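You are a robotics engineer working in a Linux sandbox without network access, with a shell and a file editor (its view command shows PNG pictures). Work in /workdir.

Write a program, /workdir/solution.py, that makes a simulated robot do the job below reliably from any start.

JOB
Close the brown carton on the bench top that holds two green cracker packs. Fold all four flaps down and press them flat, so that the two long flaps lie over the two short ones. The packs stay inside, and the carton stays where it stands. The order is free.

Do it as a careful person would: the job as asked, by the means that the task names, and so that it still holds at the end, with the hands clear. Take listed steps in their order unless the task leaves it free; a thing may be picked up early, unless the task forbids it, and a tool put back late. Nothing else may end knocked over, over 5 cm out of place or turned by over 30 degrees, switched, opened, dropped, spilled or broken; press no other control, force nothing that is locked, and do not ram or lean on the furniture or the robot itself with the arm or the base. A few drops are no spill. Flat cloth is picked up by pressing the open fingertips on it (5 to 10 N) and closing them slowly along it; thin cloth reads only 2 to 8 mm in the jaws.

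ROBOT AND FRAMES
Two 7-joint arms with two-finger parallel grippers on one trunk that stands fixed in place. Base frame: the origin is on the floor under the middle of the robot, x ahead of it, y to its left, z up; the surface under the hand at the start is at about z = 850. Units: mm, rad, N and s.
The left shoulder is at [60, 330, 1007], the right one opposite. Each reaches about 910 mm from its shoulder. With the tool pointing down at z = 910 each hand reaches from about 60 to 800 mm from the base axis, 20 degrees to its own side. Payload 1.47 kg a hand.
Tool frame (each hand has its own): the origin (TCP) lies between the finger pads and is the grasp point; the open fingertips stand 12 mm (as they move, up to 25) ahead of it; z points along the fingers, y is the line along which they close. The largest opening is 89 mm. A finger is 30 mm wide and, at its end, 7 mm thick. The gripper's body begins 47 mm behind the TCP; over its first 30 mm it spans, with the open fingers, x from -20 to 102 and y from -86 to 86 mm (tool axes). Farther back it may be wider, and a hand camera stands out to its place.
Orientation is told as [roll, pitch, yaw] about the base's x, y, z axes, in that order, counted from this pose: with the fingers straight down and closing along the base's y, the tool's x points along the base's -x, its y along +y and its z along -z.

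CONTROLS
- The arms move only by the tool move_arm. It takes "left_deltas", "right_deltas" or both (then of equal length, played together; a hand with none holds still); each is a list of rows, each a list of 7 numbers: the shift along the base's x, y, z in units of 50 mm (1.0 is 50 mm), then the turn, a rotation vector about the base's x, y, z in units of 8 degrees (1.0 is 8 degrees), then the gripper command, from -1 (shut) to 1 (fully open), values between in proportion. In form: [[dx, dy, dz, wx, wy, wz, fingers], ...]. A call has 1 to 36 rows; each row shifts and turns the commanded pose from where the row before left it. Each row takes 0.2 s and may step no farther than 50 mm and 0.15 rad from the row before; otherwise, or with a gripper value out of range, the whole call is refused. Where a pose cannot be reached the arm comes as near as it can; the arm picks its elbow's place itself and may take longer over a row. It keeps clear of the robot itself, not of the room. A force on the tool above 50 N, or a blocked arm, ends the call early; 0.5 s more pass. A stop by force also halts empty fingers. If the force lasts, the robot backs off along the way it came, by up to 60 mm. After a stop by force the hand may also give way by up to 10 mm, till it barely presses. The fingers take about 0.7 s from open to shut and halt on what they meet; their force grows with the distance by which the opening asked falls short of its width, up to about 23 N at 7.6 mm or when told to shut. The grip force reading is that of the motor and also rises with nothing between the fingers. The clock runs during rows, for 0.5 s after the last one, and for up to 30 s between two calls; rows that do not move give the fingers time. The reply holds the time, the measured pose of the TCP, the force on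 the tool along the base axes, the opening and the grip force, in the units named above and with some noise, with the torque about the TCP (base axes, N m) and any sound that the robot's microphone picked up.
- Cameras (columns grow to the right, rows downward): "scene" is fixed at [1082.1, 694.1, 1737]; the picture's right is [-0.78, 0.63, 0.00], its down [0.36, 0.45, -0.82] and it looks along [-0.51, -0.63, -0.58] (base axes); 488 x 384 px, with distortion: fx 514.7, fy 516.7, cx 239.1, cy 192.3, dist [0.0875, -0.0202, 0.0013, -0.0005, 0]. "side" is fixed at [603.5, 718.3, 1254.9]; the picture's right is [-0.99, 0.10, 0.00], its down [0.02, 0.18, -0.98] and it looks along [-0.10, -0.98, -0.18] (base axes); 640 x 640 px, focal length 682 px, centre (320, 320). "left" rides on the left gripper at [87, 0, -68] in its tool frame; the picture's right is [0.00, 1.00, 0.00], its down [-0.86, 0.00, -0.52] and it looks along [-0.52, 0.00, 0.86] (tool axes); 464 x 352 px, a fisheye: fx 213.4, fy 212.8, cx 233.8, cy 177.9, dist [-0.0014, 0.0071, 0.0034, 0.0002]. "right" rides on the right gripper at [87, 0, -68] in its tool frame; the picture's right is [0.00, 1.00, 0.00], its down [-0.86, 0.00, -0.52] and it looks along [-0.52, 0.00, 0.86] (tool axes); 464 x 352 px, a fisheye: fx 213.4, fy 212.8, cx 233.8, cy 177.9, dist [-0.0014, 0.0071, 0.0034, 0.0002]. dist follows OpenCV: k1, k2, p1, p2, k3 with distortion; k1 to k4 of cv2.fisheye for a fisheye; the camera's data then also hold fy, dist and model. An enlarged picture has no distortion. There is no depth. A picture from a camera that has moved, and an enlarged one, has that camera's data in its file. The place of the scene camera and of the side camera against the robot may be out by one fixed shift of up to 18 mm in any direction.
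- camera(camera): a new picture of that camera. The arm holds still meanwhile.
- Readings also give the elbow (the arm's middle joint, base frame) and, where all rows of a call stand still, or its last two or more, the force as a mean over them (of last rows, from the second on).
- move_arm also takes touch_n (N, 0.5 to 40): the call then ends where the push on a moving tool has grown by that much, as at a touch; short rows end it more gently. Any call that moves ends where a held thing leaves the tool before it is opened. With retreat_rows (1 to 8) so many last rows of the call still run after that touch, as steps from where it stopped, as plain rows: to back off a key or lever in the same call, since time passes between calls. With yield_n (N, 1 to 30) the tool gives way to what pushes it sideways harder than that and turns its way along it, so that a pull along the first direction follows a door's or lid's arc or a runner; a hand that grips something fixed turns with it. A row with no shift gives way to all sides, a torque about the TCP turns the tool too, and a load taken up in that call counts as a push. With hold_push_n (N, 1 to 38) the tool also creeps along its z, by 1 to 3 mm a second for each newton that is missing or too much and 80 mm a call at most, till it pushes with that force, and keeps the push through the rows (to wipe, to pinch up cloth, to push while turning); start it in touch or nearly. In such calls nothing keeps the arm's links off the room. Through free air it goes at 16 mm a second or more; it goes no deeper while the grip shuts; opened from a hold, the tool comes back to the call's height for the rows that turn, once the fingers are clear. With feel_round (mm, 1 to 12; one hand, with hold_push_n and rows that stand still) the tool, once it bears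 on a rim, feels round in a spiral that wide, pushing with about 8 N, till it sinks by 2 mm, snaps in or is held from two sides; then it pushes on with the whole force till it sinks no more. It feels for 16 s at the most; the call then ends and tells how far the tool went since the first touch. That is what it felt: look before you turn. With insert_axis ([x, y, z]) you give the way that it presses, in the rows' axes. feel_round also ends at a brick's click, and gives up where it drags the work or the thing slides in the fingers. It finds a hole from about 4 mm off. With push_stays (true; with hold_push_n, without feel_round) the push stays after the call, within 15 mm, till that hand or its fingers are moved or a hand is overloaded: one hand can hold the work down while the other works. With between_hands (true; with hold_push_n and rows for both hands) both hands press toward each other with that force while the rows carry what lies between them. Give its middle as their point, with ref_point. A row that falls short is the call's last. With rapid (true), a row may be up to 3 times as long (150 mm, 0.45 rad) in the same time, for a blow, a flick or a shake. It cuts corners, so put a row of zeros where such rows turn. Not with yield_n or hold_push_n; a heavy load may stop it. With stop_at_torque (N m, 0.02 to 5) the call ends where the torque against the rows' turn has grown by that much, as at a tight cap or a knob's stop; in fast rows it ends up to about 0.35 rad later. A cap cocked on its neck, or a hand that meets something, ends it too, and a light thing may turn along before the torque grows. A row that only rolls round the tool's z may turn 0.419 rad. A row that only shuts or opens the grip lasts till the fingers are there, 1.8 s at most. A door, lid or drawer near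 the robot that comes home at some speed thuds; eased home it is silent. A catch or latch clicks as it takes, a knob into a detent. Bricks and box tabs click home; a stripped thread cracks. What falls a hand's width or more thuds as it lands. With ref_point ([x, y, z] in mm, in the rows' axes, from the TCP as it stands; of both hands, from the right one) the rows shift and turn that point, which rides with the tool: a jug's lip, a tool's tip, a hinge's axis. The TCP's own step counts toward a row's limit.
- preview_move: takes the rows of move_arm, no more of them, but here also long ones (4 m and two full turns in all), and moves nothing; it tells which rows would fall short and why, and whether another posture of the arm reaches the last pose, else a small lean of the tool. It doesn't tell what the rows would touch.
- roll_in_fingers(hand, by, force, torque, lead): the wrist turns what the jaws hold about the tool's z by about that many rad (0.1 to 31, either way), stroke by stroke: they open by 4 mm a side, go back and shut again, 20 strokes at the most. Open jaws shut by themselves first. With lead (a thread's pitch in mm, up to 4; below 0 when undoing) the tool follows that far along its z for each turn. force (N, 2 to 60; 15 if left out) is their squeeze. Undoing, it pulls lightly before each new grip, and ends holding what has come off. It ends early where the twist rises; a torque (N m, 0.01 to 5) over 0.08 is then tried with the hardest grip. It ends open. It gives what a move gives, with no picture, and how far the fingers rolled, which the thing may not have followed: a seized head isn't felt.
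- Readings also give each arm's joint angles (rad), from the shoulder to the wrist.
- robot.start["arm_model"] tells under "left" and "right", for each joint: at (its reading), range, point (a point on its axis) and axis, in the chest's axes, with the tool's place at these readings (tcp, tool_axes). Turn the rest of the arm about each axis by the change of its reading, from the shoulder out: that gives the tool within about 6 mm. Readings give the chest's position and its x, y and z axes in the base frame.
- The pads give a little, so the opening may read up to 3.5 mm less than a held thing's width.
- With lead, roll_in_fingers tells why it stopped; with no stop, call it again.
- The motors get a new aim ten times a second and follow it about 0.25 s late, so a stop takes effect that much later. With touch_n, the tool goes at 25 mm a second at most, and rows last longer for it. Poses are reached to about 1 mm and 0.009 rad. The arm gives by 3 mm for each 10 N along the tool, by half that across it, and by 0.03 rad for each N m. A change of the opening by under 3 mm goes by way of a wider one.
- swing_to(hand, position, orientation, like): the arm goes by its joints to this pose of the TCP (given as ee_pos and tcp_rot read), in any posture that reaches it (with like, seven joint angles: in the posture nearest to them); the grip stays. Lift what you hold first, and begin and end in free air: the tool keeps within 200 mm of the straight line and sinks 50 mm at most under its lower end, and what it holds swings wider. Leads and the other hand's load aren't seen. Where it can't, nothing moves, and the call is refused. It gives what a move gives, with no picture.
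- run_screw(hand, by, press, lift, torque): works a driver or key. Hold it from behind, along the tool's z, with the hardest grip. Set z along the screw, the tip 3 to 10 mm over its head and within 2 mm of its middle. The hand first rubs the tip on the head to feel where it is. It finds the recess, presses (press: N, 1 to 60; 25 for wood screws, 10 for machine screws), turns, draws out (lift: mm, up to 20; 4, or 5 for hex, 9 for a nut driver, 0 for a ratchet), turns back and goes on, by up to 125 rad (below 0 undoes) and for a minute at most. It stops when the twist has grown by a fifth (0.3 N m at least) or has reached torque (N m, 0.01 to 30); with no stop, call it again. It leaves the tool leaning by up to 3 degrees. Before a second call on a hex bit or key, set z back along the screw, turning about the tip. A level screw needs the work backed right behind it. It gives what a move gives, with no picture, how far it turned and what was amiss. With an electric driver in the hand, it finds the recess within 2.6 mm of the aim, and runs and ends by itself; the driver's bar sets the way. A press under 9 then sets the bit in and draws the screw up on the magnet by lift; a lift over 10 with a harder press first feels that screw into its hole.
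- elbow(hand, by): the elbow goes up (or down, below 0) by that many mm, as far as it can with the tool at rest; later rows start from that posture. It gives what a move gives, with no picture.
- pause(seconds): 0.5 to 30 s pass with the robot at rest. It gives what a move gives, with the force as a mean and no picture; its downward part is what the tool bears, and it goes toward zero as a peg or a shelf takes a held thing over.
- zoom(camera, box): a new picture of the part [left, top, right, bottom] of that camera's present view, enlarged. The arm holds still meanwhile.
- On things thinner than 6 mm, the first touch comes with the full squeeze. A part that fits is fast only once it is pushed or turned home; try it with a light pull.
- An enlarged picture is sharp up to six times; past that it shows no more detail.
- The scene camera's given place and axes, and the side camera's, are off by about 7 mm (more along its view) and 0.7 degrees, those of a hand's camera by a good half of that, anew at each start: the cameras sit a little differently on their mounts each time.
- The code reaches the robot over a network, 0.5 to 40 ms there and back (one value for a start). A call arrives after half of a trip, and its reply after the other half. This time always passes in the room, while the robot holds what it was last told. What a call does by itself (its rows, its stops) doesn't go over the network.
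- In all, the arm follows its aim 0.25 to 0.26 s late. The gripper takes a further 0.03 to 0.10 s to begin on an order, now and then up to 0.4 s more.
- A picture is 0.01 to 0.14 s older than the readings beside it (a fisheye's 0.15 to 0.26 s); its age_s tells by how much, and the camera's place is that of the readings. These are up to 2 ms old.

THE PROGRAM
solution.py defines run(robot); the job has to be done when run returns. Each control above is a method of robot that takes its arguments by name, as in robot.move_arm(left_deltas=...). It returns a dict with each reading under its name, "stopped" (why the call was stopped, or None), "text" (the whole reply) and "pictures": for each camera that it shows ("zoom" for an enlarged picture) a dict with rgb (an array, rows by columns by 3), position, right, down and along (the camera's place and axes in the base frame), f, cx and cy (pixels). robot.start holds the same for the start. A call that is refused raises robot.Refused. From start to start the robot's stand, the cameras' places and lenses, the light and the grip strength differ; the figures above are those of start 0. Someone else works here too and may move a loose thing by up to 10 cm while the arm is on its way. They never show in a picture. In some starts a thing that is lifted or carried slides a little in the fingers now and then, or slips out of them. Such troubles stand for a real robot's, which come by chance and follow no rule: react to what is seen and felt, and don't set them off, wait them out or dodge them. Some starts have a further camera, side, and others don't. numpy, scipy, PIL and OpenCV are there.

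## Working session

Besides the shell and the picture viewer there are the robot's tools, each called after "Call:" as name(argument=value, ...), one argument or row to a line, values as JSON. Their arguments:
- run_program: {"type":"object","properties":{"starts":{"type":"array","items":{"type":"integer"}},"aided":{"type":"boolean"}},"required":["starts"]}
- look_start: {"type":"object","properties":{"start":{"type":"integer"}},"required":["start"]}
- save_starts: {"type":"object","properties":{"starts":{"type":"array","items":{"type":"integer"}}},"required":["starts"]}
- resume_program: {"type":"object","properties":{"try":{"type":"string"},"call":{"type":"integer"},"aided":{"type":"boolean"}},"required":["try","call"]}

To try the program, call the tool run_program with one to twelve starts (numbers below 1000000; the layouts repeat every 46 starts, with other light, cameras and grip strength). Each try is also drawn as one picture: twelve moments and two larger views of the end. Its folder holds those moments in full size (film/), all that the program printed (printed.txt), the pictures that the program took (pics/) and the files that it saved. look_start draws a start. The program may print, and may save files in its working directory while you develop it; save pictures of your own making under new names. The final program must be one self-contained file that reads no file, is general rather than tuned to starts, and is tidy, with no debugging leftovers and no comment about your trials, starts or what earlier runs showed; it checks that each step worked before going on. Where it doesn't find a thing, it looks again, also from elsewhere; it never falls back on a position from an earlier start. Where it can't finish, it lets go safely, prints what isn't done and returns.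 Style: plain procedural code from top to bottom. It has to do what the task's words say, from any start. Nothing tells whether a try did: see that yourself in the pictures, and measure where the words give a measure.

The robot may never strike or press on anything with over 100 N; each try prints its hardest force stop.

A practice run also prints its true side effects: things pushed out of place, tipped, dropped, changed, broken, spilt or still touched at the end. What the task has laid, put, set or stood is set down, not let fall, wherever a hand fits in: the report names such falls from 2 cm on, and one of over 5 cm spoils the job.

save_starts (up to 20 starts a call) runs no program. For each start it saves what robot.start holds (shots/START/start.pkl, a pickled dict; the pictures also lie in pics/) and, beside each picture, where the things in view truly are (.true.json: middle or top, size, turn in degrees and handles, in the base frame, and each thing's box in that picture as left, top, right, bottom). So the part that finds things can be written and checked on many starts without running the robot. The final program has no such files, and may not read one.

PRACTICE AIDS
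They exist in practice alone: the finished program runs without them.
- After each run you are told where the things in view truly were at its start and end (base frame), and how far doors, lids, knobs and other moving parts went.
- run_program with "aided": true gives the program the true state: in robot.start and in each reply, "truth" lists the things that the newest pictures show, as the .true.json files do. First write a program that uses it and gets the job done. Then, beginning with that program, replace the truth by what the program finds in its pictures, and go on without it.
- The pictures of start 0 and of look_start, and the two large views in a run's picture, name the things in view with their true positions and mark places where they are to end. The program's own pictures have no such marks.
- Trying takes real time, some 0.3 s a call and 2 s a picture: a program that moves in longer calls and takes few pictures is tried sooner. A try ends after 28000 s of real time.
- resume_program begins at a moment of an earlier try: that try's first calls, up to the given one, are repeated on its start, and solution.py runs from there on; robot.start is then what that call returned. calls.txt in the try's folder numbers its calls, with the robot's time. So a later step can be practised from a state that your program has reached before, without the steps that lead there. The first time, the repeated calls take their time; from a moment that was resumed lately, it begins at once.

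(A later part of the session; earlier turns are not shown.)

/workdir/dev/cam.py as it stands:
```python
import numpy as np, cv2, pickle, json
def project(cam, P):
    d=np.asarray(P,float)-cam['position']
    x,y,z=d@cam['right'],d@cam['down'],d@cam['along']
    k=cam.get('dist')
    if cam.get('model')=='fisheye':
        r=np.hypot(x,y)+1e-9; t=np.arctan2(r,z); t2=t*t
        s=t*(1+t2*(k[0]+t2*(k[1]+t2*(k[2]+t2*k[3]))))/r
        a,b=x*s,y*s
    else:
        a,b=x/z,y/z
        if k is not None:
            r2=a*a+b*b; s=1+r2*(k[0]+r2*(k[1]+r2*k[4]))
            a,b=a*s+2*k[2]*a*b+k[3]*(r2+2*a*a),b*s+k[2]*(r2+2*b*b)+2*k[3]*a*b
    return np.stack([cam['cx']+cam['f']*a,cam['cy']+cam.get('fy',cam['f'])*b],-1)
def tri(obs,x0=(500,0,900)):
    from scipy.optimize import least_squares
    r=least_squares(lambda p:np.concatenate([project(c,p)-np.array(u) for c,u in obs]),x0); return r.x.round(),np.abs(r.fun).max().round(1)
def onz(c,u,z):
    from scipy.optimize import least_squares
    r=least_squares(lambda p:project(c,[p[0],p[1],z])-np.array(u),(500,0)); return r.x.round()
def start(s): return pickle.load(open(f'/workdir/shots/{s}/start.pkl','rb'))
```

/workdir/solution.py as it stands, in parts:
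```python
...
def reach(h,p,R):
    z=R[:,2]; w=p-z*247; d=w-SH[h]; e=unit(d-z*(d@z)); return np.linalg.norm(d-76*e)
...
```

View /workdir/dev/m1.png

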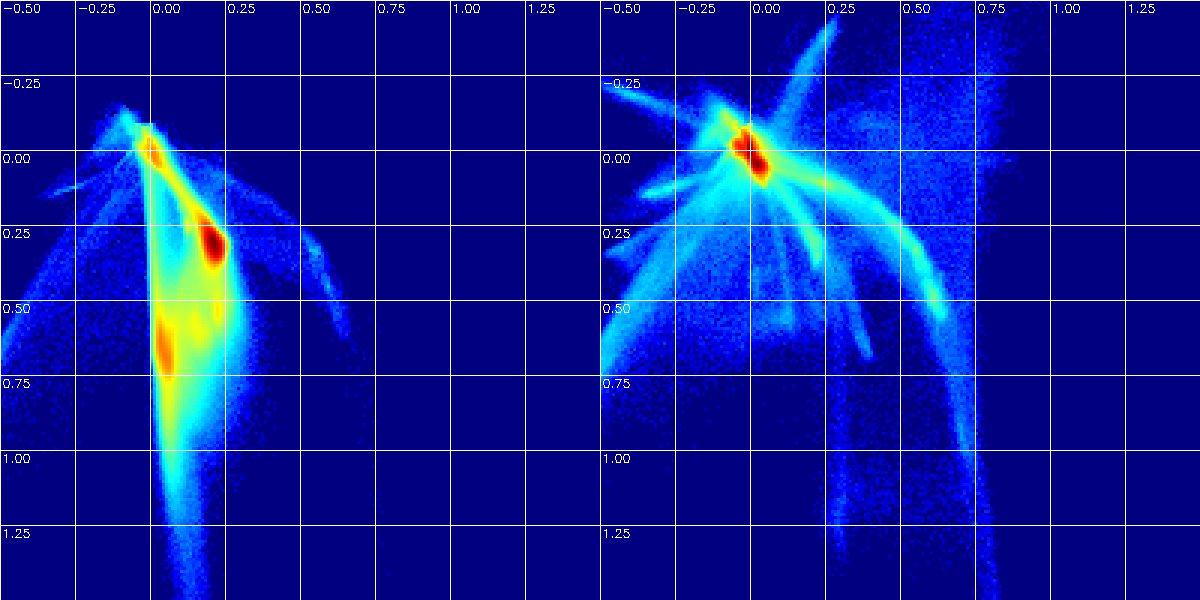

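```bash
cd /workdir/dev; cat > part_see.py <<'E'
"""Close the open carton on the bench: fold the two short flaps in, then the two long ones.

The carton is found by fitting a box with four hinged flaps to the brown and green parts of the
pictures. Each flap is swept down along its arc with shut fingers and pressed onto its stop.
Lengths are in mm, angles in rad and forces in N.
"""
import cv2
import numpy as np
from scipy.spatial.transform import Rotation

UP = np.array([0.0, 0.0, 1.0])
BENCH = 850.0                       # height of the bench top
CARD = 4.0                          # thickness of the card
FLAT = np.pi / 2                    # a flap's fold: 0 is upright, below 0 it leans outward

HANDS = ("left", "right")
CAMERAS = HANDS + ("scene", "side")
SHOULDER = {"left": np.array([60.0, 330.0, 1007.0]), "right": np.array([60.0, -330.0, 1007.0])}
TOOL_DOWN = np.diag([-1.0, 1.0, -1.0])
WRIST = 247.0                       # from the TCP back to the wrist, along the tool

# The model is one vector: the carton's place, its size, the size and depth of the packs' top,
# the four folds (two short flaps, two long ones), and each camera's shift and turn on its mount.
X, Y, YAW, LENGTH, WIDTH, RIM, FOOT, PACK_LENGTH, PACK_WIDTH, PACK_DEPTH = range(10)
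FOLD = np.arange(10, 14)
MOUNT = {name: np.arange(14 + 6 * i, 20 + 6 * i) for i, name in enumerate(CAMERAS)}
FLAP_NAMES = ("first short flap", "second short flap", "first long flap", "second long flap")
NUDGE = np.array([0.1, 0.1, 1e-3] + [0.1] * 7 + [1e-3] * 4 + ([0.1] * 3 + [2e-4] * 3) * 4)
BLURS = (0.10, 0.04, 0.015)         # angular widths at which outlines are compared, coarse to fine


def unit(v):
    return v / (np.linalg.norm(v, axis=-1, keepdims=True) + 1e-12)


def tool_pose(reading, hand):
    turn = Rotation.from_euler("xyz", reading[hand + "_tcp_rot"]).as_matrix()
    return np.array(reading[hand + "_ee_pos"], float), turn @ TOOL_DOWN


# ---------------------------------------------------------------- pictures

def colour_masks(rgb):
    """Pixels of the carton with its packs, of the packs alone, and those too dark to tell."""
    image = cv2.GaussianBlur(rgb.astype(np.float32), (0, 0), 0.8) + 4
    red = np.log(image[..., 0] / image[..., 1])
    yellow = np.log(image[..., 1] / image[..., 2])
    light = image.max(axis=2)
    pale = (light >= np.percentile(light, 60)) & (abs(red) < 0.2) & (abs(yellow) < 0.25)
    if pale.any():
        red, yellow = red - np.median(red[pale]), yellow - np.median(yellow[pale])
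        light = light / np.median(light[pale])
    warm = (red > -0.05) & (red < 0.34) & (yellow > red)
    green = warm & (yellow > 0.3 + 0.8 * red)
    carton = green | (warm & (red > 0.08) & (red + yellow > 0.26))
    dark = cv2.morphologyEx(((light < 0.35) & ~carton).astype(np.uint8), cv2.MORPH_OPEN, np.ones((3, 3)))
    green = cv2.morphologyEx(green.astype(np.uint8), cv2.MORPH_OPEN, np.ones((3, 3)))
    green = cv2.morphologyEx(green, cv2.MORPH_CLOSE, np.ones((7, 7)))
    return carton | (green > 0), green > 0, (cv2.dilate(dark, np.ones((3, 3))) > 0) & (green == 0)


def pixel_rays(picture, columns, rows):
    """Unit rays through these pixels, in the camera's axes."""
    a = (columns - picture["cx"]) / picture["f"]
    b = (rows - picture["cy"]) / picture.get("fy", picture["f"])
    fisheye = picture.get("model") == "fisheye"
    dist = picture.get("dist", np.zeros(5))
    terms = dist[:4] if fisheye else [dist[0], dist[1], dist[4]]
    seen = np.hypot(a, b) + 1e-9
    radius = seen
    for _ in range(6):
        radius = seen / (1 + sum(k * radius ** (2 * i + 2) for i, k in enumerate(terms)))
    angle = radius if fisheye else np.arctan(radius)
    return np.stack([np.sin(angle) * a / seen, np.sin(angle) * b / seen, np.cos(angle)], axis=-1)


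def behind_robot(name, picture, reading, rays, axes):
    """Rays that one of the arms may hide."""
    hidden = np.zeros(len(rays), bool)
    for hand in HANDS:
        if hand == name:
            hidden |= rays[:, 1] > 0.55 * rays[:, 2]
            continue
        tcp, turn = tool_pose(reading, hand)
        wrist = tcp - WRIST * turn[:, 2]
        chain = [SHOULDER[hand], np.array(reading[hand + "_elbow"]), wrist, tcp - 90 * turn[:, 2]]
        balls = [(point, 105.0) for i in range(3) for point in np.linspace(chain[i], chain[i + 1], 6)]
        balls += [(tcp, 45.0), (tcp + turn @ [87, 0, -75], 45.0)]
        for centre, radius in balls:
            offset = axes @ (centre - picture["position"])
            hidden |= rays @ offset > np.sqrt(max(offset @ offset - radius ** 2, 0.0))
    return hidden


def make_view(name, picture, reading):
    """A picture as rays with their share of carton and of green, once for each blur."""
    axes = np.array([picture["right"], picture["down"], picture["along"]])
    masks = np.dstack(colour_masks(picture["rgb"])).astype(np.float32)
    view = {"name": name, "position": np.array(picture["position"]), "axes": axes}
    for blur in BLURS:
        stride = max(2, round(blur * picture["f"] / 2.5))
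        high, wide = masks.shape[0] // stride, masks.shape[1] // stride
        shares = cv2.resize(masks[:high * stride, :wide * stride], (wide, high), interpolation=cv2.INTER_AREA)
        shares = shares.reshape(-1, 3)
        rows, columns = (np.indices((high, wide)).reshape(2, -1) + 0.5) * stride - 0.5
        rays = pixel_rays(picture, columns, rows)
        known = (shares[:, 2] < 0.5) & ~behind_robot(name, picture, reading, rays, axes)
        shares = np.minimum(shares[known, :2] / (1 - shares[known, 2:]), 1)
        view[blur] = rays[known], shares, (stride / picture["f"]) ** 2
    return view


# ---------------------------------------------------------------- the carton's model

def hinge(model, flap):
    """Middle of a flap's hinge, the level way inward from it, and half of the hinge as a vector."""
    heading = model[..., YAW] + (0, np.pi, np.pi / 2, -np.pi / 2)[flap]
    inward = -np.stack([np.cos(heading), np.sin(heading), 0 * heading], axis=-1)
    depth, span, rise = (LENGTH, WIDTH, 0.0) if flap < 2 else (WIDTH, LENGTH, CARD)
    middle = model[..., [X, Y, RIM]] - inward * model[..., [depth]] / 2 + rise * UP
    return middle, inward, np.cross(UP, inward) * model[..., [span]] / 2


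def faces(models):
    """Corners of the four flaps, the four walls, the mouth and the packs' top, for each model."""
    flaps, walls = [], []
    for flap in range(4):
        middle, inward, half = hinge(models, flap)
        fold = models[:, [FOLD[flap]]]
        edge = middle + models[:, [WIDTH]] / 2 * (np.sin(fold) * inward + np.cos(fold) * UP)
        foot = middle - (middle[:, 2:] - models[:, [FOOT]]) * UP
        flaps.append([middle - half, middle + half, edge + half, edge - half])
        walls.append([middle - half, middle + half, foot + half, foot - half])
    mouth = walls[2][:2] + walls[3][:2]
    along = hinge(models, 0)[1] * models[:, [PACK_LENGTH]] / 2
    across = hinge(models, 2)[1] * models[:, [PACK_WIDTH]] / 2
    top = models[:, [X, Y, RIM]] - models[:, [PACK_DEPTH]] * UP
    packs = [top + along + across, top + along - across, top - along - across, top - along + across]
    return np.moveaxis(np.array(flaps + walls + [mouth, packs]), 2, 0)


def render(models, view, rays, blur):
    """The share of carton and of green that each model puts on each ray."""
    mount = models[:, None, None, MOUNT[view["name"]]]
    corners = (faces(models) - view["position"]) @ view["axes"].T - mount[..., :3]
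    corners = corners + np.cross(mount[..., 3:], corners)
    normals = unit(np.cross(corners, np.roll(corners, -1, axis=2)))
    facing = np.sign(np.sum(normals[:, :, 0] * corners[:, :, 2], axis=-1))
    normals = (normals * facing[..., None, None] / blur).astype(np.float32)
    inside = normals.reshape(-1, 3) @ rays.T.astype(np.float32)
    inside = np.clip(inside + 0.5, 0, 1).reshape(len(models), -1, 4, len(rays))
    cover = np.maximum(inside[:, :, :2] + inside[:, :, 2:] - 1, 0).prod(axis=2)
    flaps = np.minimum(cover[:, :4].sum(axis=1), 1)
    walls = (cover[:, 4:8] * (facing[:, 4:8, None] > 0)).sum(axis=1)
    carton = np.minimum(flaps + walls + cover[:, 8], 1)
    return np.stack([carton, cover[:, 8] * cover[:, 9] * (1 - flaps)], axis=-1)


def weights(view, blur):
    """Weights of a ray's two misfits, such that a stretch of outline counts as one measurement."""
    return np.array([1.0, 0.5]) * np.sqrt(view[blur][2] * blur / 0.15) / (0.003 + 0.1 * blur)


def costs(models, views, belief, blur):
    """How badly each model agrees with the views and with what was believed before."""
    offsets = models - belief[0]
    total = np.sum(offsets @ np.linalg.inv(belief[1]) * offsets, axis=1)
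    for view in views:
        rays, shares, _ = view[blur]
        total += np.sum(((render(models, view, rays, blur) - shares) * weights(view, blur)) ** 2, axis=(1, 2))
    return total


def refine(model, views, belief, blur, steps):
    """Gauss-Newton fit from this model on; gives the fitted model and its covariance."""
    prior = np.linalg.inv(belief[1])
    for _ in range(steps):
        normal, pull = prior.copy(), prior @ (belief[0] - model)
        for view in views:
            rays, shares, _ = view[blur]
            drawn = render(model[None], view, rays, blur)[0]
            outline = np.any((drawn > 0.01) & (drawn < 0.99), axis=1)
            if not outline.any():
                continue
            free = np.r_[:FOLD[-1] + 1, MOUNT[view["name"]]]
            weight = weights(view, blur)
            nudged = render(model + np.diag(NUDGE)[free], view, rays[outline], blur)
            slopes = ((nudged - drawn[outline]) * weight).reshape(len(free), -1) / NUDGE[free, None]
            normal[np.ix_(free, free)] += slopes @ slopes.T
            pull[free] += slopes @ ((shares[outline] - drawn[outline]) * weight).ravel()
        step = np.linalg.solve(normal, pull)
        model = model + step
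        model[FOLD] = np.clip(model[FOLD], -1.3, FLAT + 0.1)
        if np.all(abs(step) < 4 * NUDGE):
            break
    return model, np.linalg.inv(normal)


def best_folds(model, views, belief, blur):
    """Try each flap over its whole swing, so that no fit is left in a wrong dip."""
    for index in FOLD:
        trials = np.tile(model, (17, 1))
        trials[1:, index] = np.linspace(-1.05, FLAT, 16)
        model = trials[np.argmin(costs(trials, views, belief, blur))]
    return model


def fit(guesses, views, belief):
    """Fit coarsely from each guess, then finely from the best."""
    coarse, middling, fine = BLURS
    models = np.array([refine(guess, views, belief, coarse, 15)[0] for guess in guesses])
    model = models[np.argmin(costs(models, views, belief, coarse) + 1e6 * (models[:, LENGTH] < models[:, WIDTH]))]
    for _ in range(2):
        model = refine(best_folds(model, views, belief, middling), views, belief, middling, 8)[0]
    return refine(model, views, belief, fine, 8)


def misfit(model, view):
    """Share of the drawn carton that the view contradicts, or None where it sees too little of it."""
    blur = BLURS[1]
    rays, shares, area = view[blur]
    drawn = render(model[None], view, rays, blur)[0, :, 0]
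    near = render(model[None], view, rays, 3 * blur)[0, :, 0] > 0
    if drawn.sum() * area < 0.03:
        return None
    return np.sum(near & (abs(drawn - shares[:, 0]) > 0.6)) / drawn.sum()


def likely_place(views):
    """The place over the bench on which the carton's colours fall in most views."""
    edges = np.arange(100, 1201, 20), np.arange(-800, 801, 20)
    votes = np.zeros((len(edges[0]) - 1, len(edges[1]) - 1), np.float32)
    for view in views:
        rays, shares, _ = view[BLURS[-1]]
        rays = rays @ view["axes"]
        for colour in range(2):
            hits = rays[(shares[:, colour] > 0.5) & (rays[:, 2] < -0.1)]
            points = view["position"] + hits * ((BENCH + 70 - view["position"][2]) / hits[:, 2:])
            votes += np.histogram2d(points[:, 0], points[:, 1], edges)[0] > 0
    votes = cv2.GaussianBlur(votes ** 2, (0, 0), 3)
    i, j = np.unravel_index(np.argmax(votes), votes.shape)
    return edges[0][i] + 10, edges[1][j] + 10


def first_belief():
    """Mean and covariance of the model before anything is seen: some open carton on the bench."""
    mean = [600, 0, 0, 300, 220, BENCH + 90, BENCH, 240, 180, 20] + [-0.2] * 4 + [0] * 24
    spread = [500, 500, 10, 80, 60, 50, 6, 60, 50, 15] + [0.6] * 4
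    spread += ([3] * 3 + [0.005] * 3) * 2 + ([10] * 3 + [0.01] * 3) * 2
    return np.array(mean, float), np.diag(np.square(spread))
E
cat > t_see.py <<'E'
import sys,time,glob,json,pickle
from part_see import *
from cam import start,project
def truth(T):
    g=lambda n:T['spare carton '+n+' flap']
    P={n:np.array(g(n)['pivot']) for n in('left','right','front','back')}
    c=(P['left']+P['right'])/2; d=P['left']-P['right']
    return c,np.arctan2(d[1],d[0]),P,{n:-g(n)['now'] for n in P}
def compare(m,T):
    c,yaw,P,A=truth(T); out=[]
    for n in P:
        k=np.argmin([np.linalg.norm(hinge(m,k)[0]-P[n]) for k in range(4)]); out.append(np.degrees(m[FOLD[k]])-A[n])
    return np.r_[m[X]-c[0],m[Y]-c[1],(np.degrees(m[YAW]-yaw)+90)%180-90,m[LENGTH]-326,m[WIDTH]-246,m[RIM]-922,out]
def draw(m,name,pic):
    im=pic['rgb'][:,:,::-1].copy(); ca,gr,dk=colour_masks(pic['rgb'])
    im[ca]=im[ca]*.6+np.array([0,0,100]); im[gr]=im[gr]*.6+np.array([0,100,0]); im[dk]=im[dk]*.6+np.array([100,0,0])
    ax=np.array([pic['right'],pic['down'],pic['along']]); mt=m[MOUNT[name]]
    for q in faces(m[None])[0]:
        pts=np.concatenate([np.linspace(q[i],q[(i+1)%4],12) for i in range(4)])
        c=(pts-pic['position'])@ax.T-mt[:3]; c=c+np.cross(mt[3:],c)
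        cv2.polylines(im,[(project(pic,c@ax+pic['position'])*8).astype(np.int32)],True,(255,255,0),1,cv2.LINE_AA,3)
    return cv2.resize(im,(464,352),interpolation=cv2.INTER_AREA)
if __name__=='__main__':
    np.set_printoptions(linewidth=200,suppress=True)
    cams=sys.argv[1].split(','); E=[]; ims=[]
    for s in range(int(sys.argv[2]),int(sys.argv[3])):
        d=start(s); T={}
        for f in glob.glob(f'../shots/{s}/pics/*.true.json'):
            for t in json.load(open(f))['things']: T[t['name']]=t
        t0=time.time()
        views=[make_view(n,d['pictures'][n],d) for n in cams]
        b=first_belief(); G=np.tile(b[0],(6,1)); G[:,[X,Y]]=likely_place(views); G[:,YAW]=np.arange(6)*np.pi/6
        m,C=fit(G,views,b); e=compare(m,T); E.append(e)
        mf=[misfit(m,v) for v in views]
        if len(sys.argv)>4 or abs(e[:6]).max()>10 or abs(e[6:]).max()>6: print(s,e.round(1),m[6:10].round(),[x if x is None else round(float(x),3) for x in mf],'%.1fs'%(time.time()-t0),np.sqrt(np.diag(C))[[0,1,5]].round(1))
        ims.append(np.hstack([draw(m,n,d['pictures'][n]) for n in cams]))
    E=np.array(E); print('mean',E.mean(0).round(1)); print('std',E.std(0).round(1)); print('max',abs(E).max(0).round(1))
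    cv2.imwrite('m1.png',np.vstack(ims[:3]))
E
OMP_NUM_THREADS=1 python3 t_see.py left,right,scene,side 0 8 v
```

```text
0 [  3.2  -0.2  -0.3  15.3  44.6 -43.1  11.4   3.4  16.5   4. ] [855. 285. 221.   2.] [0.058, 0.07, 0.083, 0.073] 2.9s [3.9 3.2 4.3]
1 [ -0.5   2.3  -1.   -6.8  33.7 -31.3  -0.8  -0.5  15.4   2.5] [848. 264. 222.   3.] [0.048, 0.092, 0.023, 0.054] 2.5s [3.7 2.8 4. ]
2 [  1.9   7.6  -1.2  -0.1  27.3 -25.5   1.   -1.3  15.6  -4.4] [847. 268. 208.  -1.] [0.039, 0.075, 0.104, 0.045] 2.9s [4.  2.8 4.2]
3 [ -2.5  21.2  -1.2  13.8  36.8 -28.   10.7   0.4  19.6  -0.8] [851. 258. 211. -10.] [0.045, 0.095, 0.043, 0.063] 3.0s [3.8 3.6 3.9]
4 [  8.2   1.3  -0.7 -14.9  52.3 -58.    8.4   4.   18.4   4.7] [852. 306. 232.   2.] [0.039, 0.112, 0.073, 0.054] 2.5s [3.7 3.3 3.9]
5 [ -5.3   6.4  -1.7  -9.5  31.5 -30.8  11.   -1.1  16.3   0.3] [849. 265. 220.  -0.] [0.032, 0.089, 0.046, 0.058] 2.6s [3.4 2.8 3.7]
6 [ -5.8  -3.7  -1.5 -15.6  36.  -32.9   2.3  -1.1  16.6   1.5] [844. 263. 216.   2.] [0.033, 0.101, 0.027, 0.031] 3.1s [3.4 2.8 3.8]
7 [  5.7  13.7  -1.4  11.2  36.6 -32.6   6.5   0.5  15.9   0.8] [852. 265. 227.   0.] [0.043, 0.089, 0.056, 0.053] 2.6s [3.6 3.4 3.7]
mean [  0.6   6.1  -1.1  -0.8  37.4 -35.3   6.3   0.5  16.8   1.1]
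std [ 4.7  7.6  0.4 12.   7.3  9.8  4.6  1.9  1.4  2.7]
max [ 8.2 21.2  1.7 15.6 52.3 58.  11.4  4.  19.6  4.7]
```

View /workdir/dev/m1.png

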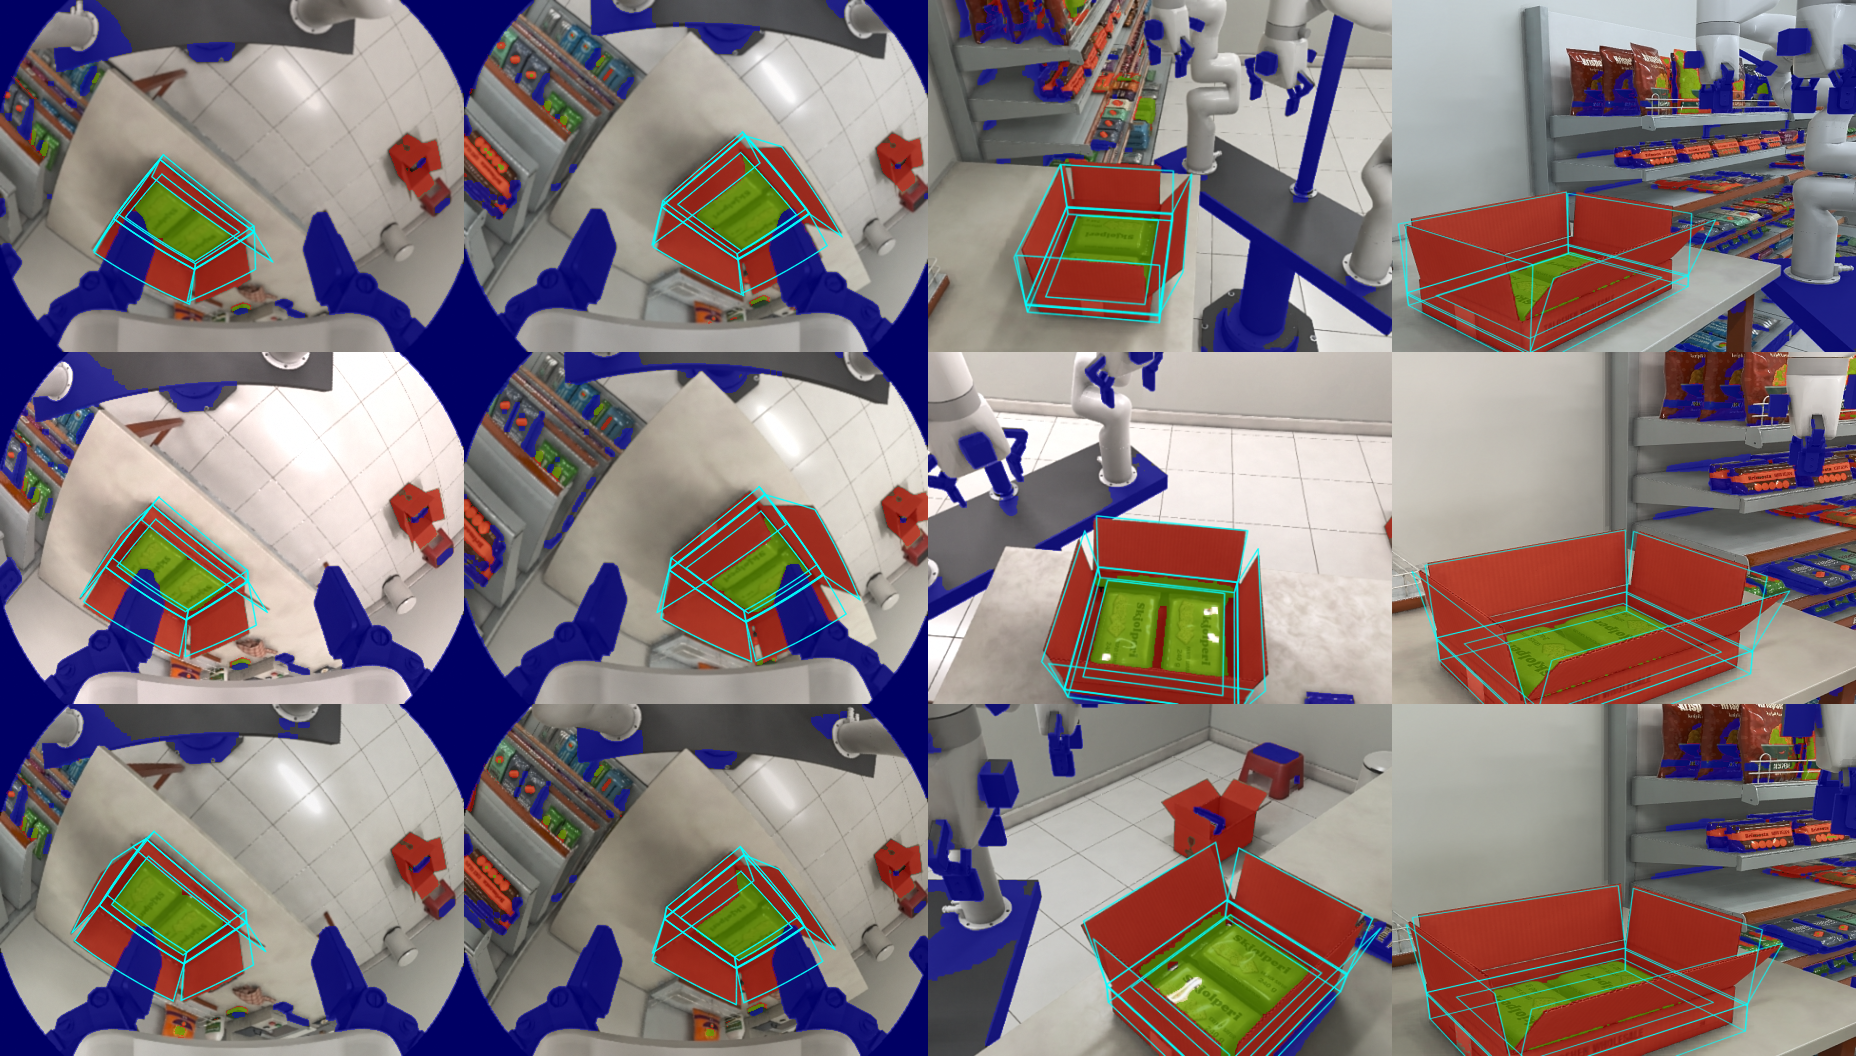

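```bash
cd /workdir/dev; sed -i 's/facing\[:, 4:8, None\] > 0/facing[:, 4:8, None] < 0/' part_see.py; export OMP_NUM_THREADS=1; (python3 t_see.py left,right,scene 0 60 > o1.txt &  python3 t_see.py left,right,scene,side 0 60 > o2.txt; wait); cat o1.txt o2.txt
```

```text
0 [ -8.5  -4.9  -0.2  -8.6 -11.5   6.6   0.4  -0.9  -2.7  -3. ] [850. 273. 214.  32.] [0.003, 0.006, 0.008] 2.8s [4.2 3.1 4.2]
3 [ -7.8   1.5  -0.2  -9.4 -10.7  11.6  -0.7  -1.5  -1.6  -3.3] [856. 276. 217.  32.] [0.005, 0.001, 0.0] 2.5s [4.2 3.7 3.9]
5 [ -6.5   0.2  -0.   -7.3 -14.9   9.2   0.1  -0.9  -5.2  -3.6] [849. 263. 216.  35.] [0.004, 0.003, 0.001] 2.4s [3.8 2.8 3.6]
8 [ -5.9  -0.8   0.1 -10.7 -12.1   4.4  -2.3  -1.6  -1.2  -2.8] [849. 264. 214.  34.] [0.005, 0.002, 0.002] 2.3s [3.9 2.8 3.8]
12 [ -7.1   0.3   0.1 -10.6 -11.    3.8  -1.   -1.3  -0.5  -2.8] [849. 267. 210.  32.] [0.003, 0.001, 0.03] 2.8s [3.9 2.9 3.9]
18 [ -3.3   0.8   0.1 -12.5  -8.5  -1.   -1.5  -1.2  -1.2  -0.8] [846. 259. 219.  28.] [0.004, 0.002, 0.01] 2.2s [4.  2.9 3.9]
20 [ -3.5   1.2   0.1  -2.9 -14.4  11.3   1.7  -1.2  -4.5  -3.1] [850. 266. 212.  33.] [0.003, 0.001, 0.009] 2.4s [3.9 2.9 3.8]
22 [ -2.5   1.4   0.1 -11.2 -10.7   6.    2.1  -1.3  -1.2  -2.9] [853. 262. 215.  29.] [0.002, 0.003, 0.0] 1.9s [4.1 2.9 3.9]
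32 [ -2.7  -3.4  -0.3 -11.8  -9.    2.3  -1.7  -1.2  -1.5  -1.1] [848. 266. 219.  33.] [0.005, 0.002, 0.009] 2.8s [4.  2.8 4. ]
34 [ -5.4  -1.1  -0.5 -13.6 -12.    3.3  -1.   -1.2  -0.5  -2.2] [850. 268. 221.  30.] [0.006, 0.001, 0.07] 2.0s [4.4 3.7 4. ]
35 [ -8.   -1.2   0.1  -8.5 -10.7   3.5  -1.6  -1.6  -0.4  -2.6] [849. 265. 210.  30.] [0.002, 0.001, 0.011] 2.9s [4.3 3.  4.2]
36 [ -3.3   1.7   0.1  -7.6 -10.4   3.6   0.9  -1.3  -0.7  -3.1] [849. 267. 212.  30.] [0.003, 0.001, 0.018] 2.7s [4.1 2.9 4. ]
38 [ -6.8  -2.2  -0.2 -11.9 -12.9   6.7  -0.7  -1.5  -1.5  -3.3] [852. 264. 219.  33.] [0.004, 0.002, 0.017] 2.3s [3.7 2.8 3.9]
41 [ -2.4   1.6  -0.   -7.8 -10.2   6.    1.   -1.   -1.4  -1.9] [850. 263. 214.  29.] [0.002, 0.003, 0.03] 3.7s [4.1 2.8 4. ]
44 [ -1.8  -8.3  -0.5 -10.   -7.    0.8  -1.9  -0.7  -0.7  -0.4] [845. 271. 224.  33.] [0.006, 0.002, 0.0] 3.2s [4.  3.6 3.9]
45 [ -4.5  -5.6  -0.2 -11.9  -9.8   4.   -3.   -1.2  -1.5  -1.9] [849. 262. 215.  27.] [0.002, 0.003, 0.004] 3.0s [4.2 2.9 4.1]
46 [ -0.7   3.1  -0.1  -6.7 -11.8   8.2   0.1  -1.1  -3.9  -3.2] [851. 267. 217.  32.] [0.003, 0.002, 0.018] 2.6s [3.9 3.  3.9]
52 [ -6.1  -0.2  -0.3 -10.8 -11.5   7.6  -1.7  -0.8  -1.3  -3. ] [854. 268. 216.  31.] [0.011, 0.005, 0.005] 2.8s [4.1 3.5 3.8]
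53 [ -8.1  -0.7   0.1 -12.3 -10.2   3.2  -0.7  -1.   -1.1  -1.7] [849. 264. 221.  31.] [0.003, 0.006, 0.004] 2.7s [3.9 2.9 3.9]
mean [-2.3 -0.5 -0.  -7.1 -8.6  4.1 -0.4 -1.1 -1.4 -2.2]
std [3.4 2.7 0.2 2.9 2.2 3.1 1.1 0.3 1.  1. ]
max [ 9.   8.3  0.6 13.6 14.9 11.6  3.   1.6  5.2  4.9]
0 [ -6.6  -4.3  -0.3  -6.  -10.3   4.3   0.4  -0.8  -2.4  -3.1] [848. 274. 215.  33.] [0.003, 0.005, 0.008, 0.013] 3.1s [3.8 3.1 3.8]
5 [ -6.1   0.5  -0.   -6.8 -14.6   8.6   0.2  -0.9  -5.1  -3.6] [849. 264. 216.  35.] [0.005, 0.003, 0.001, 0.0] 2.8s [3.5 2.8 3.4]
20 [ -3.2   1.    0.1  -3.  -14.   10.7   1.5  -1.2  -4.4  -3.1] [850. 267. 212.  33.] [0.003, 0.001, 0.009, 0.003] 2.0s [3.6 2.9 3.6]
32 [ -1.6  -3.1  -0.4 -10.5  -8.2   1.3  -1.4  -1.2  -1.4  -1.1] [847. 267. 220.  33.] [0.005, 0.002, 0.009, 0.0] 3.6s [3.5 2.8 3.6]
34 [ -3.2   0.5  -0.5 -10.4 -10.8   2.   -0.2  -1.3  -0.5  -2.2] [849. 268. 222.  30.] [0.006, 0.001, 0.07, 0.018] 3.3s [3.8 3.4 3.6]
38 [ -4.8  -1.8  -0.2  -9.6 -11.1   4.5  -0.4  -1.5  -1.4  -3.1] [850. 266. 221.  33.] [0.004, 0.002, 0.017, 0.003] 3.1s [3.4 2.8 3.6]
42 [  1.2   3.3  -0.3  -6.9 -10.3   4.1   0.5  -1.4  -2.1  -3.3] [849. 268. 218.  34.] [0.004, 0.002, 0.0, 0.0] 3.4s [3.7 2.8 3.6]
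46 [ -0.6   3.2  -0.2  -6.2 -11.2   7.7   0.2  -1.   -3.5  -3.1] [851. 268. 217.  33.] [0.003, 0.002, 0.018, 0.005] 3.7s [3.6 2.9 3.6]
52 [ -3.6   1.   -0.2  -7.6 -10.1   6.2  -1.3  -0.8  -1.2  -3. ] [853. 270. 217.  31.] [0.011, 0.005, 0.005, 0.0] 3.1s [3.7 3.4 3.6]
mean [-1.4 -0.2 -0.  -6.1 -8.1  3.2 -0.4 -1.1 -1.4 -2.1]
std [2.8 2.6 0.2 2.1 2.  3.1 0.9 0.3 0.9 0.9]
max [ 7.4  7.8  0.5 10.5 14.6 10.7  2.3  1.6  5.1  3.6]
```

```bash
cd /workdir/dev; python3 - <<'E'
s=open('part_see.py').read()
s=s.replace('''        flaps.append([middle - half, middle + half, edge + half, edge - half])
''','''        cut = half - CARD * unit(half)
        flaps.append([middle - cut, middle + cut, edge + cut, edge - cut])
''')
s=s.replace('''WRIST = 247.0                       # from the TCP back to the wrist, along the tool
''','''WRIST = 247.0                       # from the TCP back to the wrist, along the tool
WRIST_OFFSET = 76.0                 # and across it, toward the shoulder
ARM = 622.0                         # greatest distance from shoulder to wrist that is used
TIP = 25.0                          # the shut fingertips stand this far ahead of the TCP

# Places of the left hand (x, y, z, yaw) from which to look; the right hand's are their mirror
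# images. At the first one a hand rests, high and close to the body, clear of bench and shelves.
LOOKOUTS = ((340, 190, 1240, 0.5), (430, 170, 1270, 0.2), (300, 170, 1310, 0.8))

OVERLAP = 30.0                      # how far past a flap's free edge the fingertips reach
STANDOFF = 25.0                     # gap between fingers and flap on the way down
HEADROOM = 50.0                     # gap between fingertips and upright flaps on the way over
PRESS = 8.0                         # force with which a flap is pressed flat
FLAT_WITHIN = np.radians(7)
ATTEMPTS = 6
''')
open('part_see.py','w').write(s)
E
cat > part_act.py <<'E'


def loosened(belief, flap=None):
    """The belief after some time: the carton may have been moved, and this flap swung."""
    loose = np.r_[X, Y, YAW, FOLD]
    spread = [60, 60, 0.3] + [1.0 if other == flap else 0.15 for other in range(4)]
    covariance = belief[1].copy()
    covariance[loose, :] = covariance[:, loose] = 0
    covariance[loose, loose] = np.square(spread)
    return belief[0], covariance


def agrees(model, views):
    """Whether enough of the views show the carton where the model has it."""
    errors = [error for error in (misfit(model, view) for view in views) if error is not None]
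    return len(errors) >= 2 and np.mean(errors) < 0.05 and max(errors) < 0.12


def find_carton(views):
    """A first belief about an open carton with green packs in it, or None."""
    belief = first_belief()
    guesses = np.tile(belief[0], (6, 1))
    guesses[:, [X, Y]] = likely_place(views)
    guesses[:, YAW] = np.arange(6) * np.pi / 6
    model, covariance = fit(guesses, views, belief)
    drawn = seen = 0.0
    for view in views:
        rays, shares, _ = view[BLURS[1]]
        packs = render(model[None], view, rays, BLURS[1])[0, :, 1]
        drawn, seen = drawn + packs.sum(), seen + packs @ shares[:, 1]
    holds_packs = drawn > 20 and seen > 0.6 * drawn
    return (model, covariance) if holds_packs and agrees(model, views) else None


def follow_carton(views, belief):
    """The belief brought up to date with new views, or None."""
    model, covariance = fit([belief[0]], views, belief)
    if not agrees(model, views):
        guesses = np.tile(belief[0], (8, 1))
        guesses[:5, [X, Y]] += [[0, 0], [70, 0], [-70, 0], [0, 70], [0, -70]]
        guesses[5:, [X, Y]] = likely_place(views)
        guesses[5:, YAW] += [-0.4, 0, 0.4]
        model, covariance = fit(guesses, views, belief)
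    return (model, covariance) if agrees(model, views) else None


def shift_between(before, after):
    """How far the carton's corners have moved from one model to the other."""
    swing = abs(after[YAW] - before[YAW]) * np.hypot(after[LENGTH], after[WIDTH]) / 2
    return np.linalg.norm((after - before)[[X, Y]]) + swing


# ---------------------------------------------------------------- moving and looking

def rows_through(start, poses, step, turn_step=0.13):
    """Rows that take a shut hand from the start pose through these poses."""
    rows = []
    for (origin, was), (target, turn) in zip([start] + poses, poses):
        shift, swing = target - origin, Rotation.from_matrix(turn @ was.T).as_rotvec()
        count = int(np.ceil(max(np.linalg.norm(shift) / step, np.linalg.norm(swing) / turn_step, 1)))
        rows += [np.r_[shift / count / 50, swing / count / np.radians(8), -1].tolist()] * count
    return rows


def move(robot, state, hand, poses, step=40.0, **guard):
    """Move a hand through these poses; gives whether it arrived without being stopped."""
    rows = rows_through(tool_pose(state["reading"], hand), poses, step)
    for first in range(0, len(rows), 36):
        state["reading"] = robot.move_arm(**{hand + "_deltas": rows[first:first + 36]}, **guard)
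        if state["reading"]["stopped"]:
            return False
    return np.linalg.norm(tool_pose(state["reading"], hand)[0] - poses[-1][0]) < 12


def clear_height(model):
    """Height of the fingertips at which they pass over all flaps."""
    return model[RIM] + model[WIDTH] / 2 + HEADROOM


def withdraw(robot, state, hand, lookout=LOOKOUTS[0]):
    """Draw a hand up and back along its fingers till it is above the flaps, then go to a lookout."""
    x, y, z, yaw = lookout
    side = 1 if hand == "left" else -1
    rest = np.array([x, side * y, z], float), Rotation.from_euler("z", side * yaw).as_matrix() @ TOOL_DOWN
    for _ in range(3):
        tcp, turn = tool_pose(state["reading"], hand)
        if np.linalg.norm(tcp - rest[0]) < 12 and np.allclose(turn, rest[1], atol=0.1):
            return True
        model = (state["belief"] or first_belief())[0]
        rise = clear_height(model) + TIP - tcp[2]
        way_up = [(tcp + turn[:, 2] * rise / turn[2, 2], turn)] if rise > 10 else []
        if move(robot, state, hand, way_up + [rest]):
            return True
    return False


def take_views(robot, state, names):
    state["reading"] = robot.pause(seconds=0.5)
    return [make_view(name, robot.camera(camera=name)["pictures"][name], state["reading"]) for name in names]


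def look(robot, state, flap=None, names=CAMERAS[:3]):
    """Update the belief from where the hands are; gives whether the carton was seen."""
    views = take_views(robot, state, names)
    if state["belief"] is None:
        belief = find_carton(views)
    else:
        belief = follow_carton(views, loosened(state["belief"], flap))
    state["belief"] = belief or state["belief"]
    return belief is not None


def search(robot, state, flap=None):
    """Look with all cameras from one lookout after another; gives whether the carton was seen."""
    for lookout in LOOKOUTS:
        for hand in HANDS:
            withdraw(robot, state, hand, lookout)
        if look(robot, state, flap, state["cameras"]):
            return True
    return False


# ---------------------------------------------------------------- folding

def upright_tool(model, hand):
    """Fingers down and square to the carton, turned so that the wrist is well within its range."""
    offset = model[[X, Y]] - SHOULDER[hand][:2]
    easy = np.arctan2(offset[1], offset[0]) + (1.1 if hand == "left" else -1.1)
    yaw = easy + (model[YAW] - easy + np.pi / 4) % (np.pi / 2) - np.pi / 4
    return Rotation.from_euler("z", yaw).as_matrix() @ TOOL_DOWN


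def reach_for(model, flap, hand, tip):
    """A pose for the fingertips at this point over a flap, and how much the arm stretches for it.

    To gain reach the hand leans along the hinge and slides toward the hinge's nearer end, but it
    keeps to the middle where it dips between the long flaps. A stretch above 1 is out of reach.
    """
    middle, _, half = hinge(model, flap)
    away = unit(half) * np.sign(half @ (middle - SHOULDER[hand]))
    slide = np.linalg.norm(half) - 45
    if flap < 2:
        slide *= np.clip((tip[2] - middle[2]) / (model[WIDTH] / 2 - OVERLAP), 0, 1)
    upright = upright_tool(model, hand)
    for stretch in np.arange(0, 1.03, 0.02):
        turn = Rotation.from_rotvec(np.cross(away, UP) * stretch * 0.85).as_matrix() @ upright
        tcp = tip - away * stretch * slide - TIP * turn[:, 2]
        arm = tcp - WRIST * turn[:, 2] - SHOULDER[hand]
        if np.linalg.norm(arm - WRIST_OFFSET * unit(arm - turn[:, 2] * (arm @ turn[:, 2]))) < ARM:
            break
    return (tcp, turn), stretch


def plan_stroke(model, flap, hand):
    """Poses above the flap, beside it, along its arc to just past flat and above it again."""
    middle, inward, _ = hinge(model, flap)
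    length = model[WIDTH] / 2
    finger = 15.0 if abs(upright_tool(model, hand)[:, 0] @ inward) > 0.7 else 7.0
    arc = []
    for fold in np.linspace(min(model[FOLD[flap]], 1.2), FLAT, 16):
        lever = length if fold < 0 else length - OVERLAP
        across = lever * np.sin(fold) - finger - CARD / 2 * np.cos(fold)
        height = lever * np.cos(fold) + (CARD / 2 * np.sin(fold) if fold >= 0 else -OVERLAP)
        arc.append(middle + across * inward + height * UP)
    beside = arc[0] - STANDOFF * inward + STANDOFF * max(np.sin(model[FOLD[flap]]), 0) * UP
    top = clear_height(model)
    lift = [np.r_[arc[-1][:2], z] for z in np.linspace(arc[-1][2], top, 5)[1:]]
    tips = [np.r_[beside[:2], top], beside] + arc + [arc[-1] - 16 * UP] + lift
    poses, stretches = zip(*[reach_for(model, flap, hand, tip) for tip in tips])
    effort = 1000 * max(stretches) + np.linalg.norm(middle - SHOULDER[hand])
    return {"hand": hand, "above": poses[0], "beside": poses[1], "arc": list(poses[2:-4]),
            "lift": list(poses[-4:]), "flat": arc[-1], "effort": effort}


def choose_stroke(robot, state, flap):
    """The stroke of the hand that reaches this flap more easily, or None if neither does."""
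    plans = [plan_stroke(state["belief"][0], flap, hand) for hand in HANDS]
    for plan in sorted(plans, key=lambda plan: plan["effort"]):
        poses = [plan["above"], plan["beside"]] + plan["arc"] + plan["lift"]
        rows = rows_through(tool_pose(state["reading"], plan["hand"]), poses, 1000, np.pi)
        if "every row is in reach" in robot.preview_move(**{plan["hand"] + "_deltas": rows})["text"]:
            return plan
    return None


def still_in_place(robot, state, flap):
    """Look again: is the carton, with this flap, where the stroke was planned for?"""
    before = state["belief"][0]
    if not look(robot, state):
        return False
    after = state["belief"][0]
    return shift_between(before, after) < 18 and abs(after - before)[FOLD[flap]] < 0.2


def fingertips(state, hand):
    tcp, turn = tool_pose(state["reading"], hand)
    return tcp + TIP * turn[:, 2]


def stroke(robot, state, flap, plan):
    """Go behind the flap, sweep it down and press it; gives what went wrong, or None."""
    hand = plan["hand"]
    if not withdraw(robot, state, HANDS[1 - HANDS.index(hand)]):
        return "the other hand did not get out of the way"
    if not move(robot, state, hand, [plan["above"]]):
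        return "the hand did not get above it"
    if not still_in_place(robot, state, flap):
        return "the carton was not where it had been"
    plan = plan_stroke(state["belief"][0], flap, hand)
    if not move(robot, state, hand, [plan["above"], plan["beside"]], touch_n=3):
        return "the fingers met something on the way down"
    if not still_in_place(robot, state, flap):
        return "the carton was not where it had been"

    plan = plan_stroke(state["belief"][0], flap, hand)
    if move(robot, state, hand, plan["arc"], touch_n=3):
        return "the fingers did not feel it come to its stop"
    if np.linalg.norm((fingertips(state, hand) - plan["flat"])[2]) > 14:
        return "it stopped short of flat"
    state["reading"] = robot.move_arm(**{hand + "_deltas": [[0, 0, 0, 0, 0, 0, -1]] * 10}, hold_push_n=PRESS)
    borne = state["reading"][hand + "_wrist_force"][2] > PRESS / 2
    if not borne or abs(fingertips(state, hand)[2] - plan["flat"][2]) > 14:
        return "it did not bear the press"
    if not move(robot, state, hand, plan["lift"], step=25):
        return "the hand did not get clear of it"
    return None


def is_flat(state, flap):
    return state["belief"][0][FOLD[flap]] > FLAT - FLAT_WITHIN


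def fold_flap(robot, state, flap):
    """Fold one flap and see that it stays down; gives what went wrong last, or None."""
    trouble = None
    for _ in range(ATTEMPTS):
        plan = choose_stroke(robot, state, flap)
        trouble = "it is out of reach" if plan is None else stroke(robot, state, flap, plan)
        if trouble is None and look(robot, state, flap) and is_flat(state, flap):
            return None
        if not search(robot, state, flap):
            return "the carton is not to be seen"
        if trouble is None and is_flat(state, flap):
            return None
        trouble = trouble or "it did not stay down"
        print(f"The {FLAP_NAMES[flap]} is not done yet: {trouble}.")
    return trouble


def close_carton(robot, state):
    """Do the job; gives what is not done, or None."""
    pictures = robot.start["pictures"]
    state["belief"] = find_carton([make_view(name, pictures[name], robot.start) for name in state["cameras"]])
    if state["belief"] is None and not search(robot, state):
        return "no open carton with green packs was found"

    model = state["belief"][0]
    nearness = [np.linalg.norm(hinge(model, flap)[0][:2]) for flap in range(4)]
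    pending = sorted((0, 1), key=nearness.__getitem__) + sorted((2, 3), key=nearness.__getitem__)[::-1]
    for _ in range(3):
        for flap in pending:
            trouble = fold_flap(robot, state, flap)
            if trouble:
                return f"the {FLAP_NAMES[flap]} and those after it are not flat, as {trouble}"
        if not search(robot, state):
            return "the carton could not be seen for the last check"
        pending = [flap for flap in (2, 3) if not is_flat(state, flap)]
        if not pending:
            return None
    return "the long flaps do not stay flat"


def run(robot):
    cameras = [name for name in CAMERAS if name in robot.start["pictures"]]
    state = {"reading": robot.start, "belief": None, "cameras": cameras}
    try:
        undone = close_carton(robot, state)
    except robot.Refused as refusal:
        undone = f"the robot refused a call ({refusal})"
    clear = [withdraw(robot, state, hand) for hand in HANDS]
    if not all(clear):
        print("A hand did not get back to its rest.")
    print(f"Not done: {undone}." if undone else "The carton is closed, with the long flaps flat over the short ones.")
E
cat > part_dbg.py <<'E'


# ---- development wrapper
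import pickle, time
np.set_printoptions(linewidth=200, suppress=True)
LOG = []
def _truth(r):
    T = {t['name']: t for t in r.get('truth', [])}
    try: return {n: T['spare carton ' + n + ' flap'] for n in ('left', 'right', 'front', 'back')}
    except KeyError: return None
def _compare(m, T):
    P = {n: np.array(T[n]['pivot']) for n in T}
    c = (P['left'] + P['right']) / 2; d = P['left'] - P['right']; out = []
    for n in P:
        k = np.argmin([np.linalg.norm(hinge(m, k)[0] - P[n]) for k in range(4)]); out.append(np.degrees(m[FOLD[k]]) + T[n]['now'])
    return 'true', c[:2], [T[n]['now'] for n in T], 'err', np.r_[m[X] - c[0], m[Y] - c[1], (np.degrees(m[YAW] - np.arctan2(d[1], d[0])) + 90) % 180 - 90, m[LENGTH] - 326, m[WIDTH] - 246, m[RIM] - 922, out].round(1)
_make_view = make_view
def make_view(name, picture, reading):
    LOG.append(('pic', name, picture, {k: v for k, v in reading.items() if k != 'pictures'}))
    return _make_view(name, picture, reading)
_agrees = agrees
LAST = {}
def agrees(model, views):
    LAST['mf'] = [None if e is None else round(float(e), 3) for e in (misfit(model, v) for v in views)]
    return _agrees(model, views)
_look = look
def look(robot, state, flap=None, names=CAMERAS[:3]):
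    before = state['belief']; t = time.process_time()
    ok = _look(robot, state, flap, names)
    LOG.append(('look', flap, len(names), before, ok))
    m = state['belief'][0] if state['belief'] else None; T = _truth(state['reading'])
    if m is not None:
        print('look', state['reading']['time'], ok, LAST['mf'], '%.1fs' % (time.process_time() - t), *(_compare(m, T) if T else (m[[X, Y]].round(), np.degrees(m[YAW]).round(1), m[[LENGTH, WIDTH, RIM]].round(), np.degrees(m[FOLD]).round(1))))
    return ok
_move = move
def move(robot, state, hand, poses, step=40.0, **guard):
    r0 = state['reading']
    ok = _move(robot, state, hand, poses, step, **guard); r = state['reading']
    print('  move', hand, ok, r['time'], 'F0', r0[hand + '_wrist_force'], 'tip', fingertips(state, hand).round(), 'lean %.0f' % np.degrees(np.arccos(-tool_pose(r, hand)[1][2, 2])), 'elbow', np.round(r[hand + '_elbow']), 'j7', r[hand + '_joint angles'][6], (r['stopped'] or '')[:90])
    return ok
_run = run
def run(robot):
    _run(robot)
    if 'truth' in robot.start: pickle.dump(LOG, open('log.pkl', 'wb'))
E
cat part_see.py part_act.py part_dbg.py > ../solution.py; OMP_NUM_THREADS=1 python3 t_see.py left,right,scene 0 24 | tail -3
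```

```text
mean [-2.1 -0.4 -0.1 -2.  -5.2  1.2  0.5 -0.  -0.2 -1.6]
std [2.7 2.1 0.2 2.3 1.7 3.1 0.9 0.4 0.5 0.7]
max [7.5 7.  0.5 6.3 8.9 7.8 2.7 0.8 2.  3.2]
```

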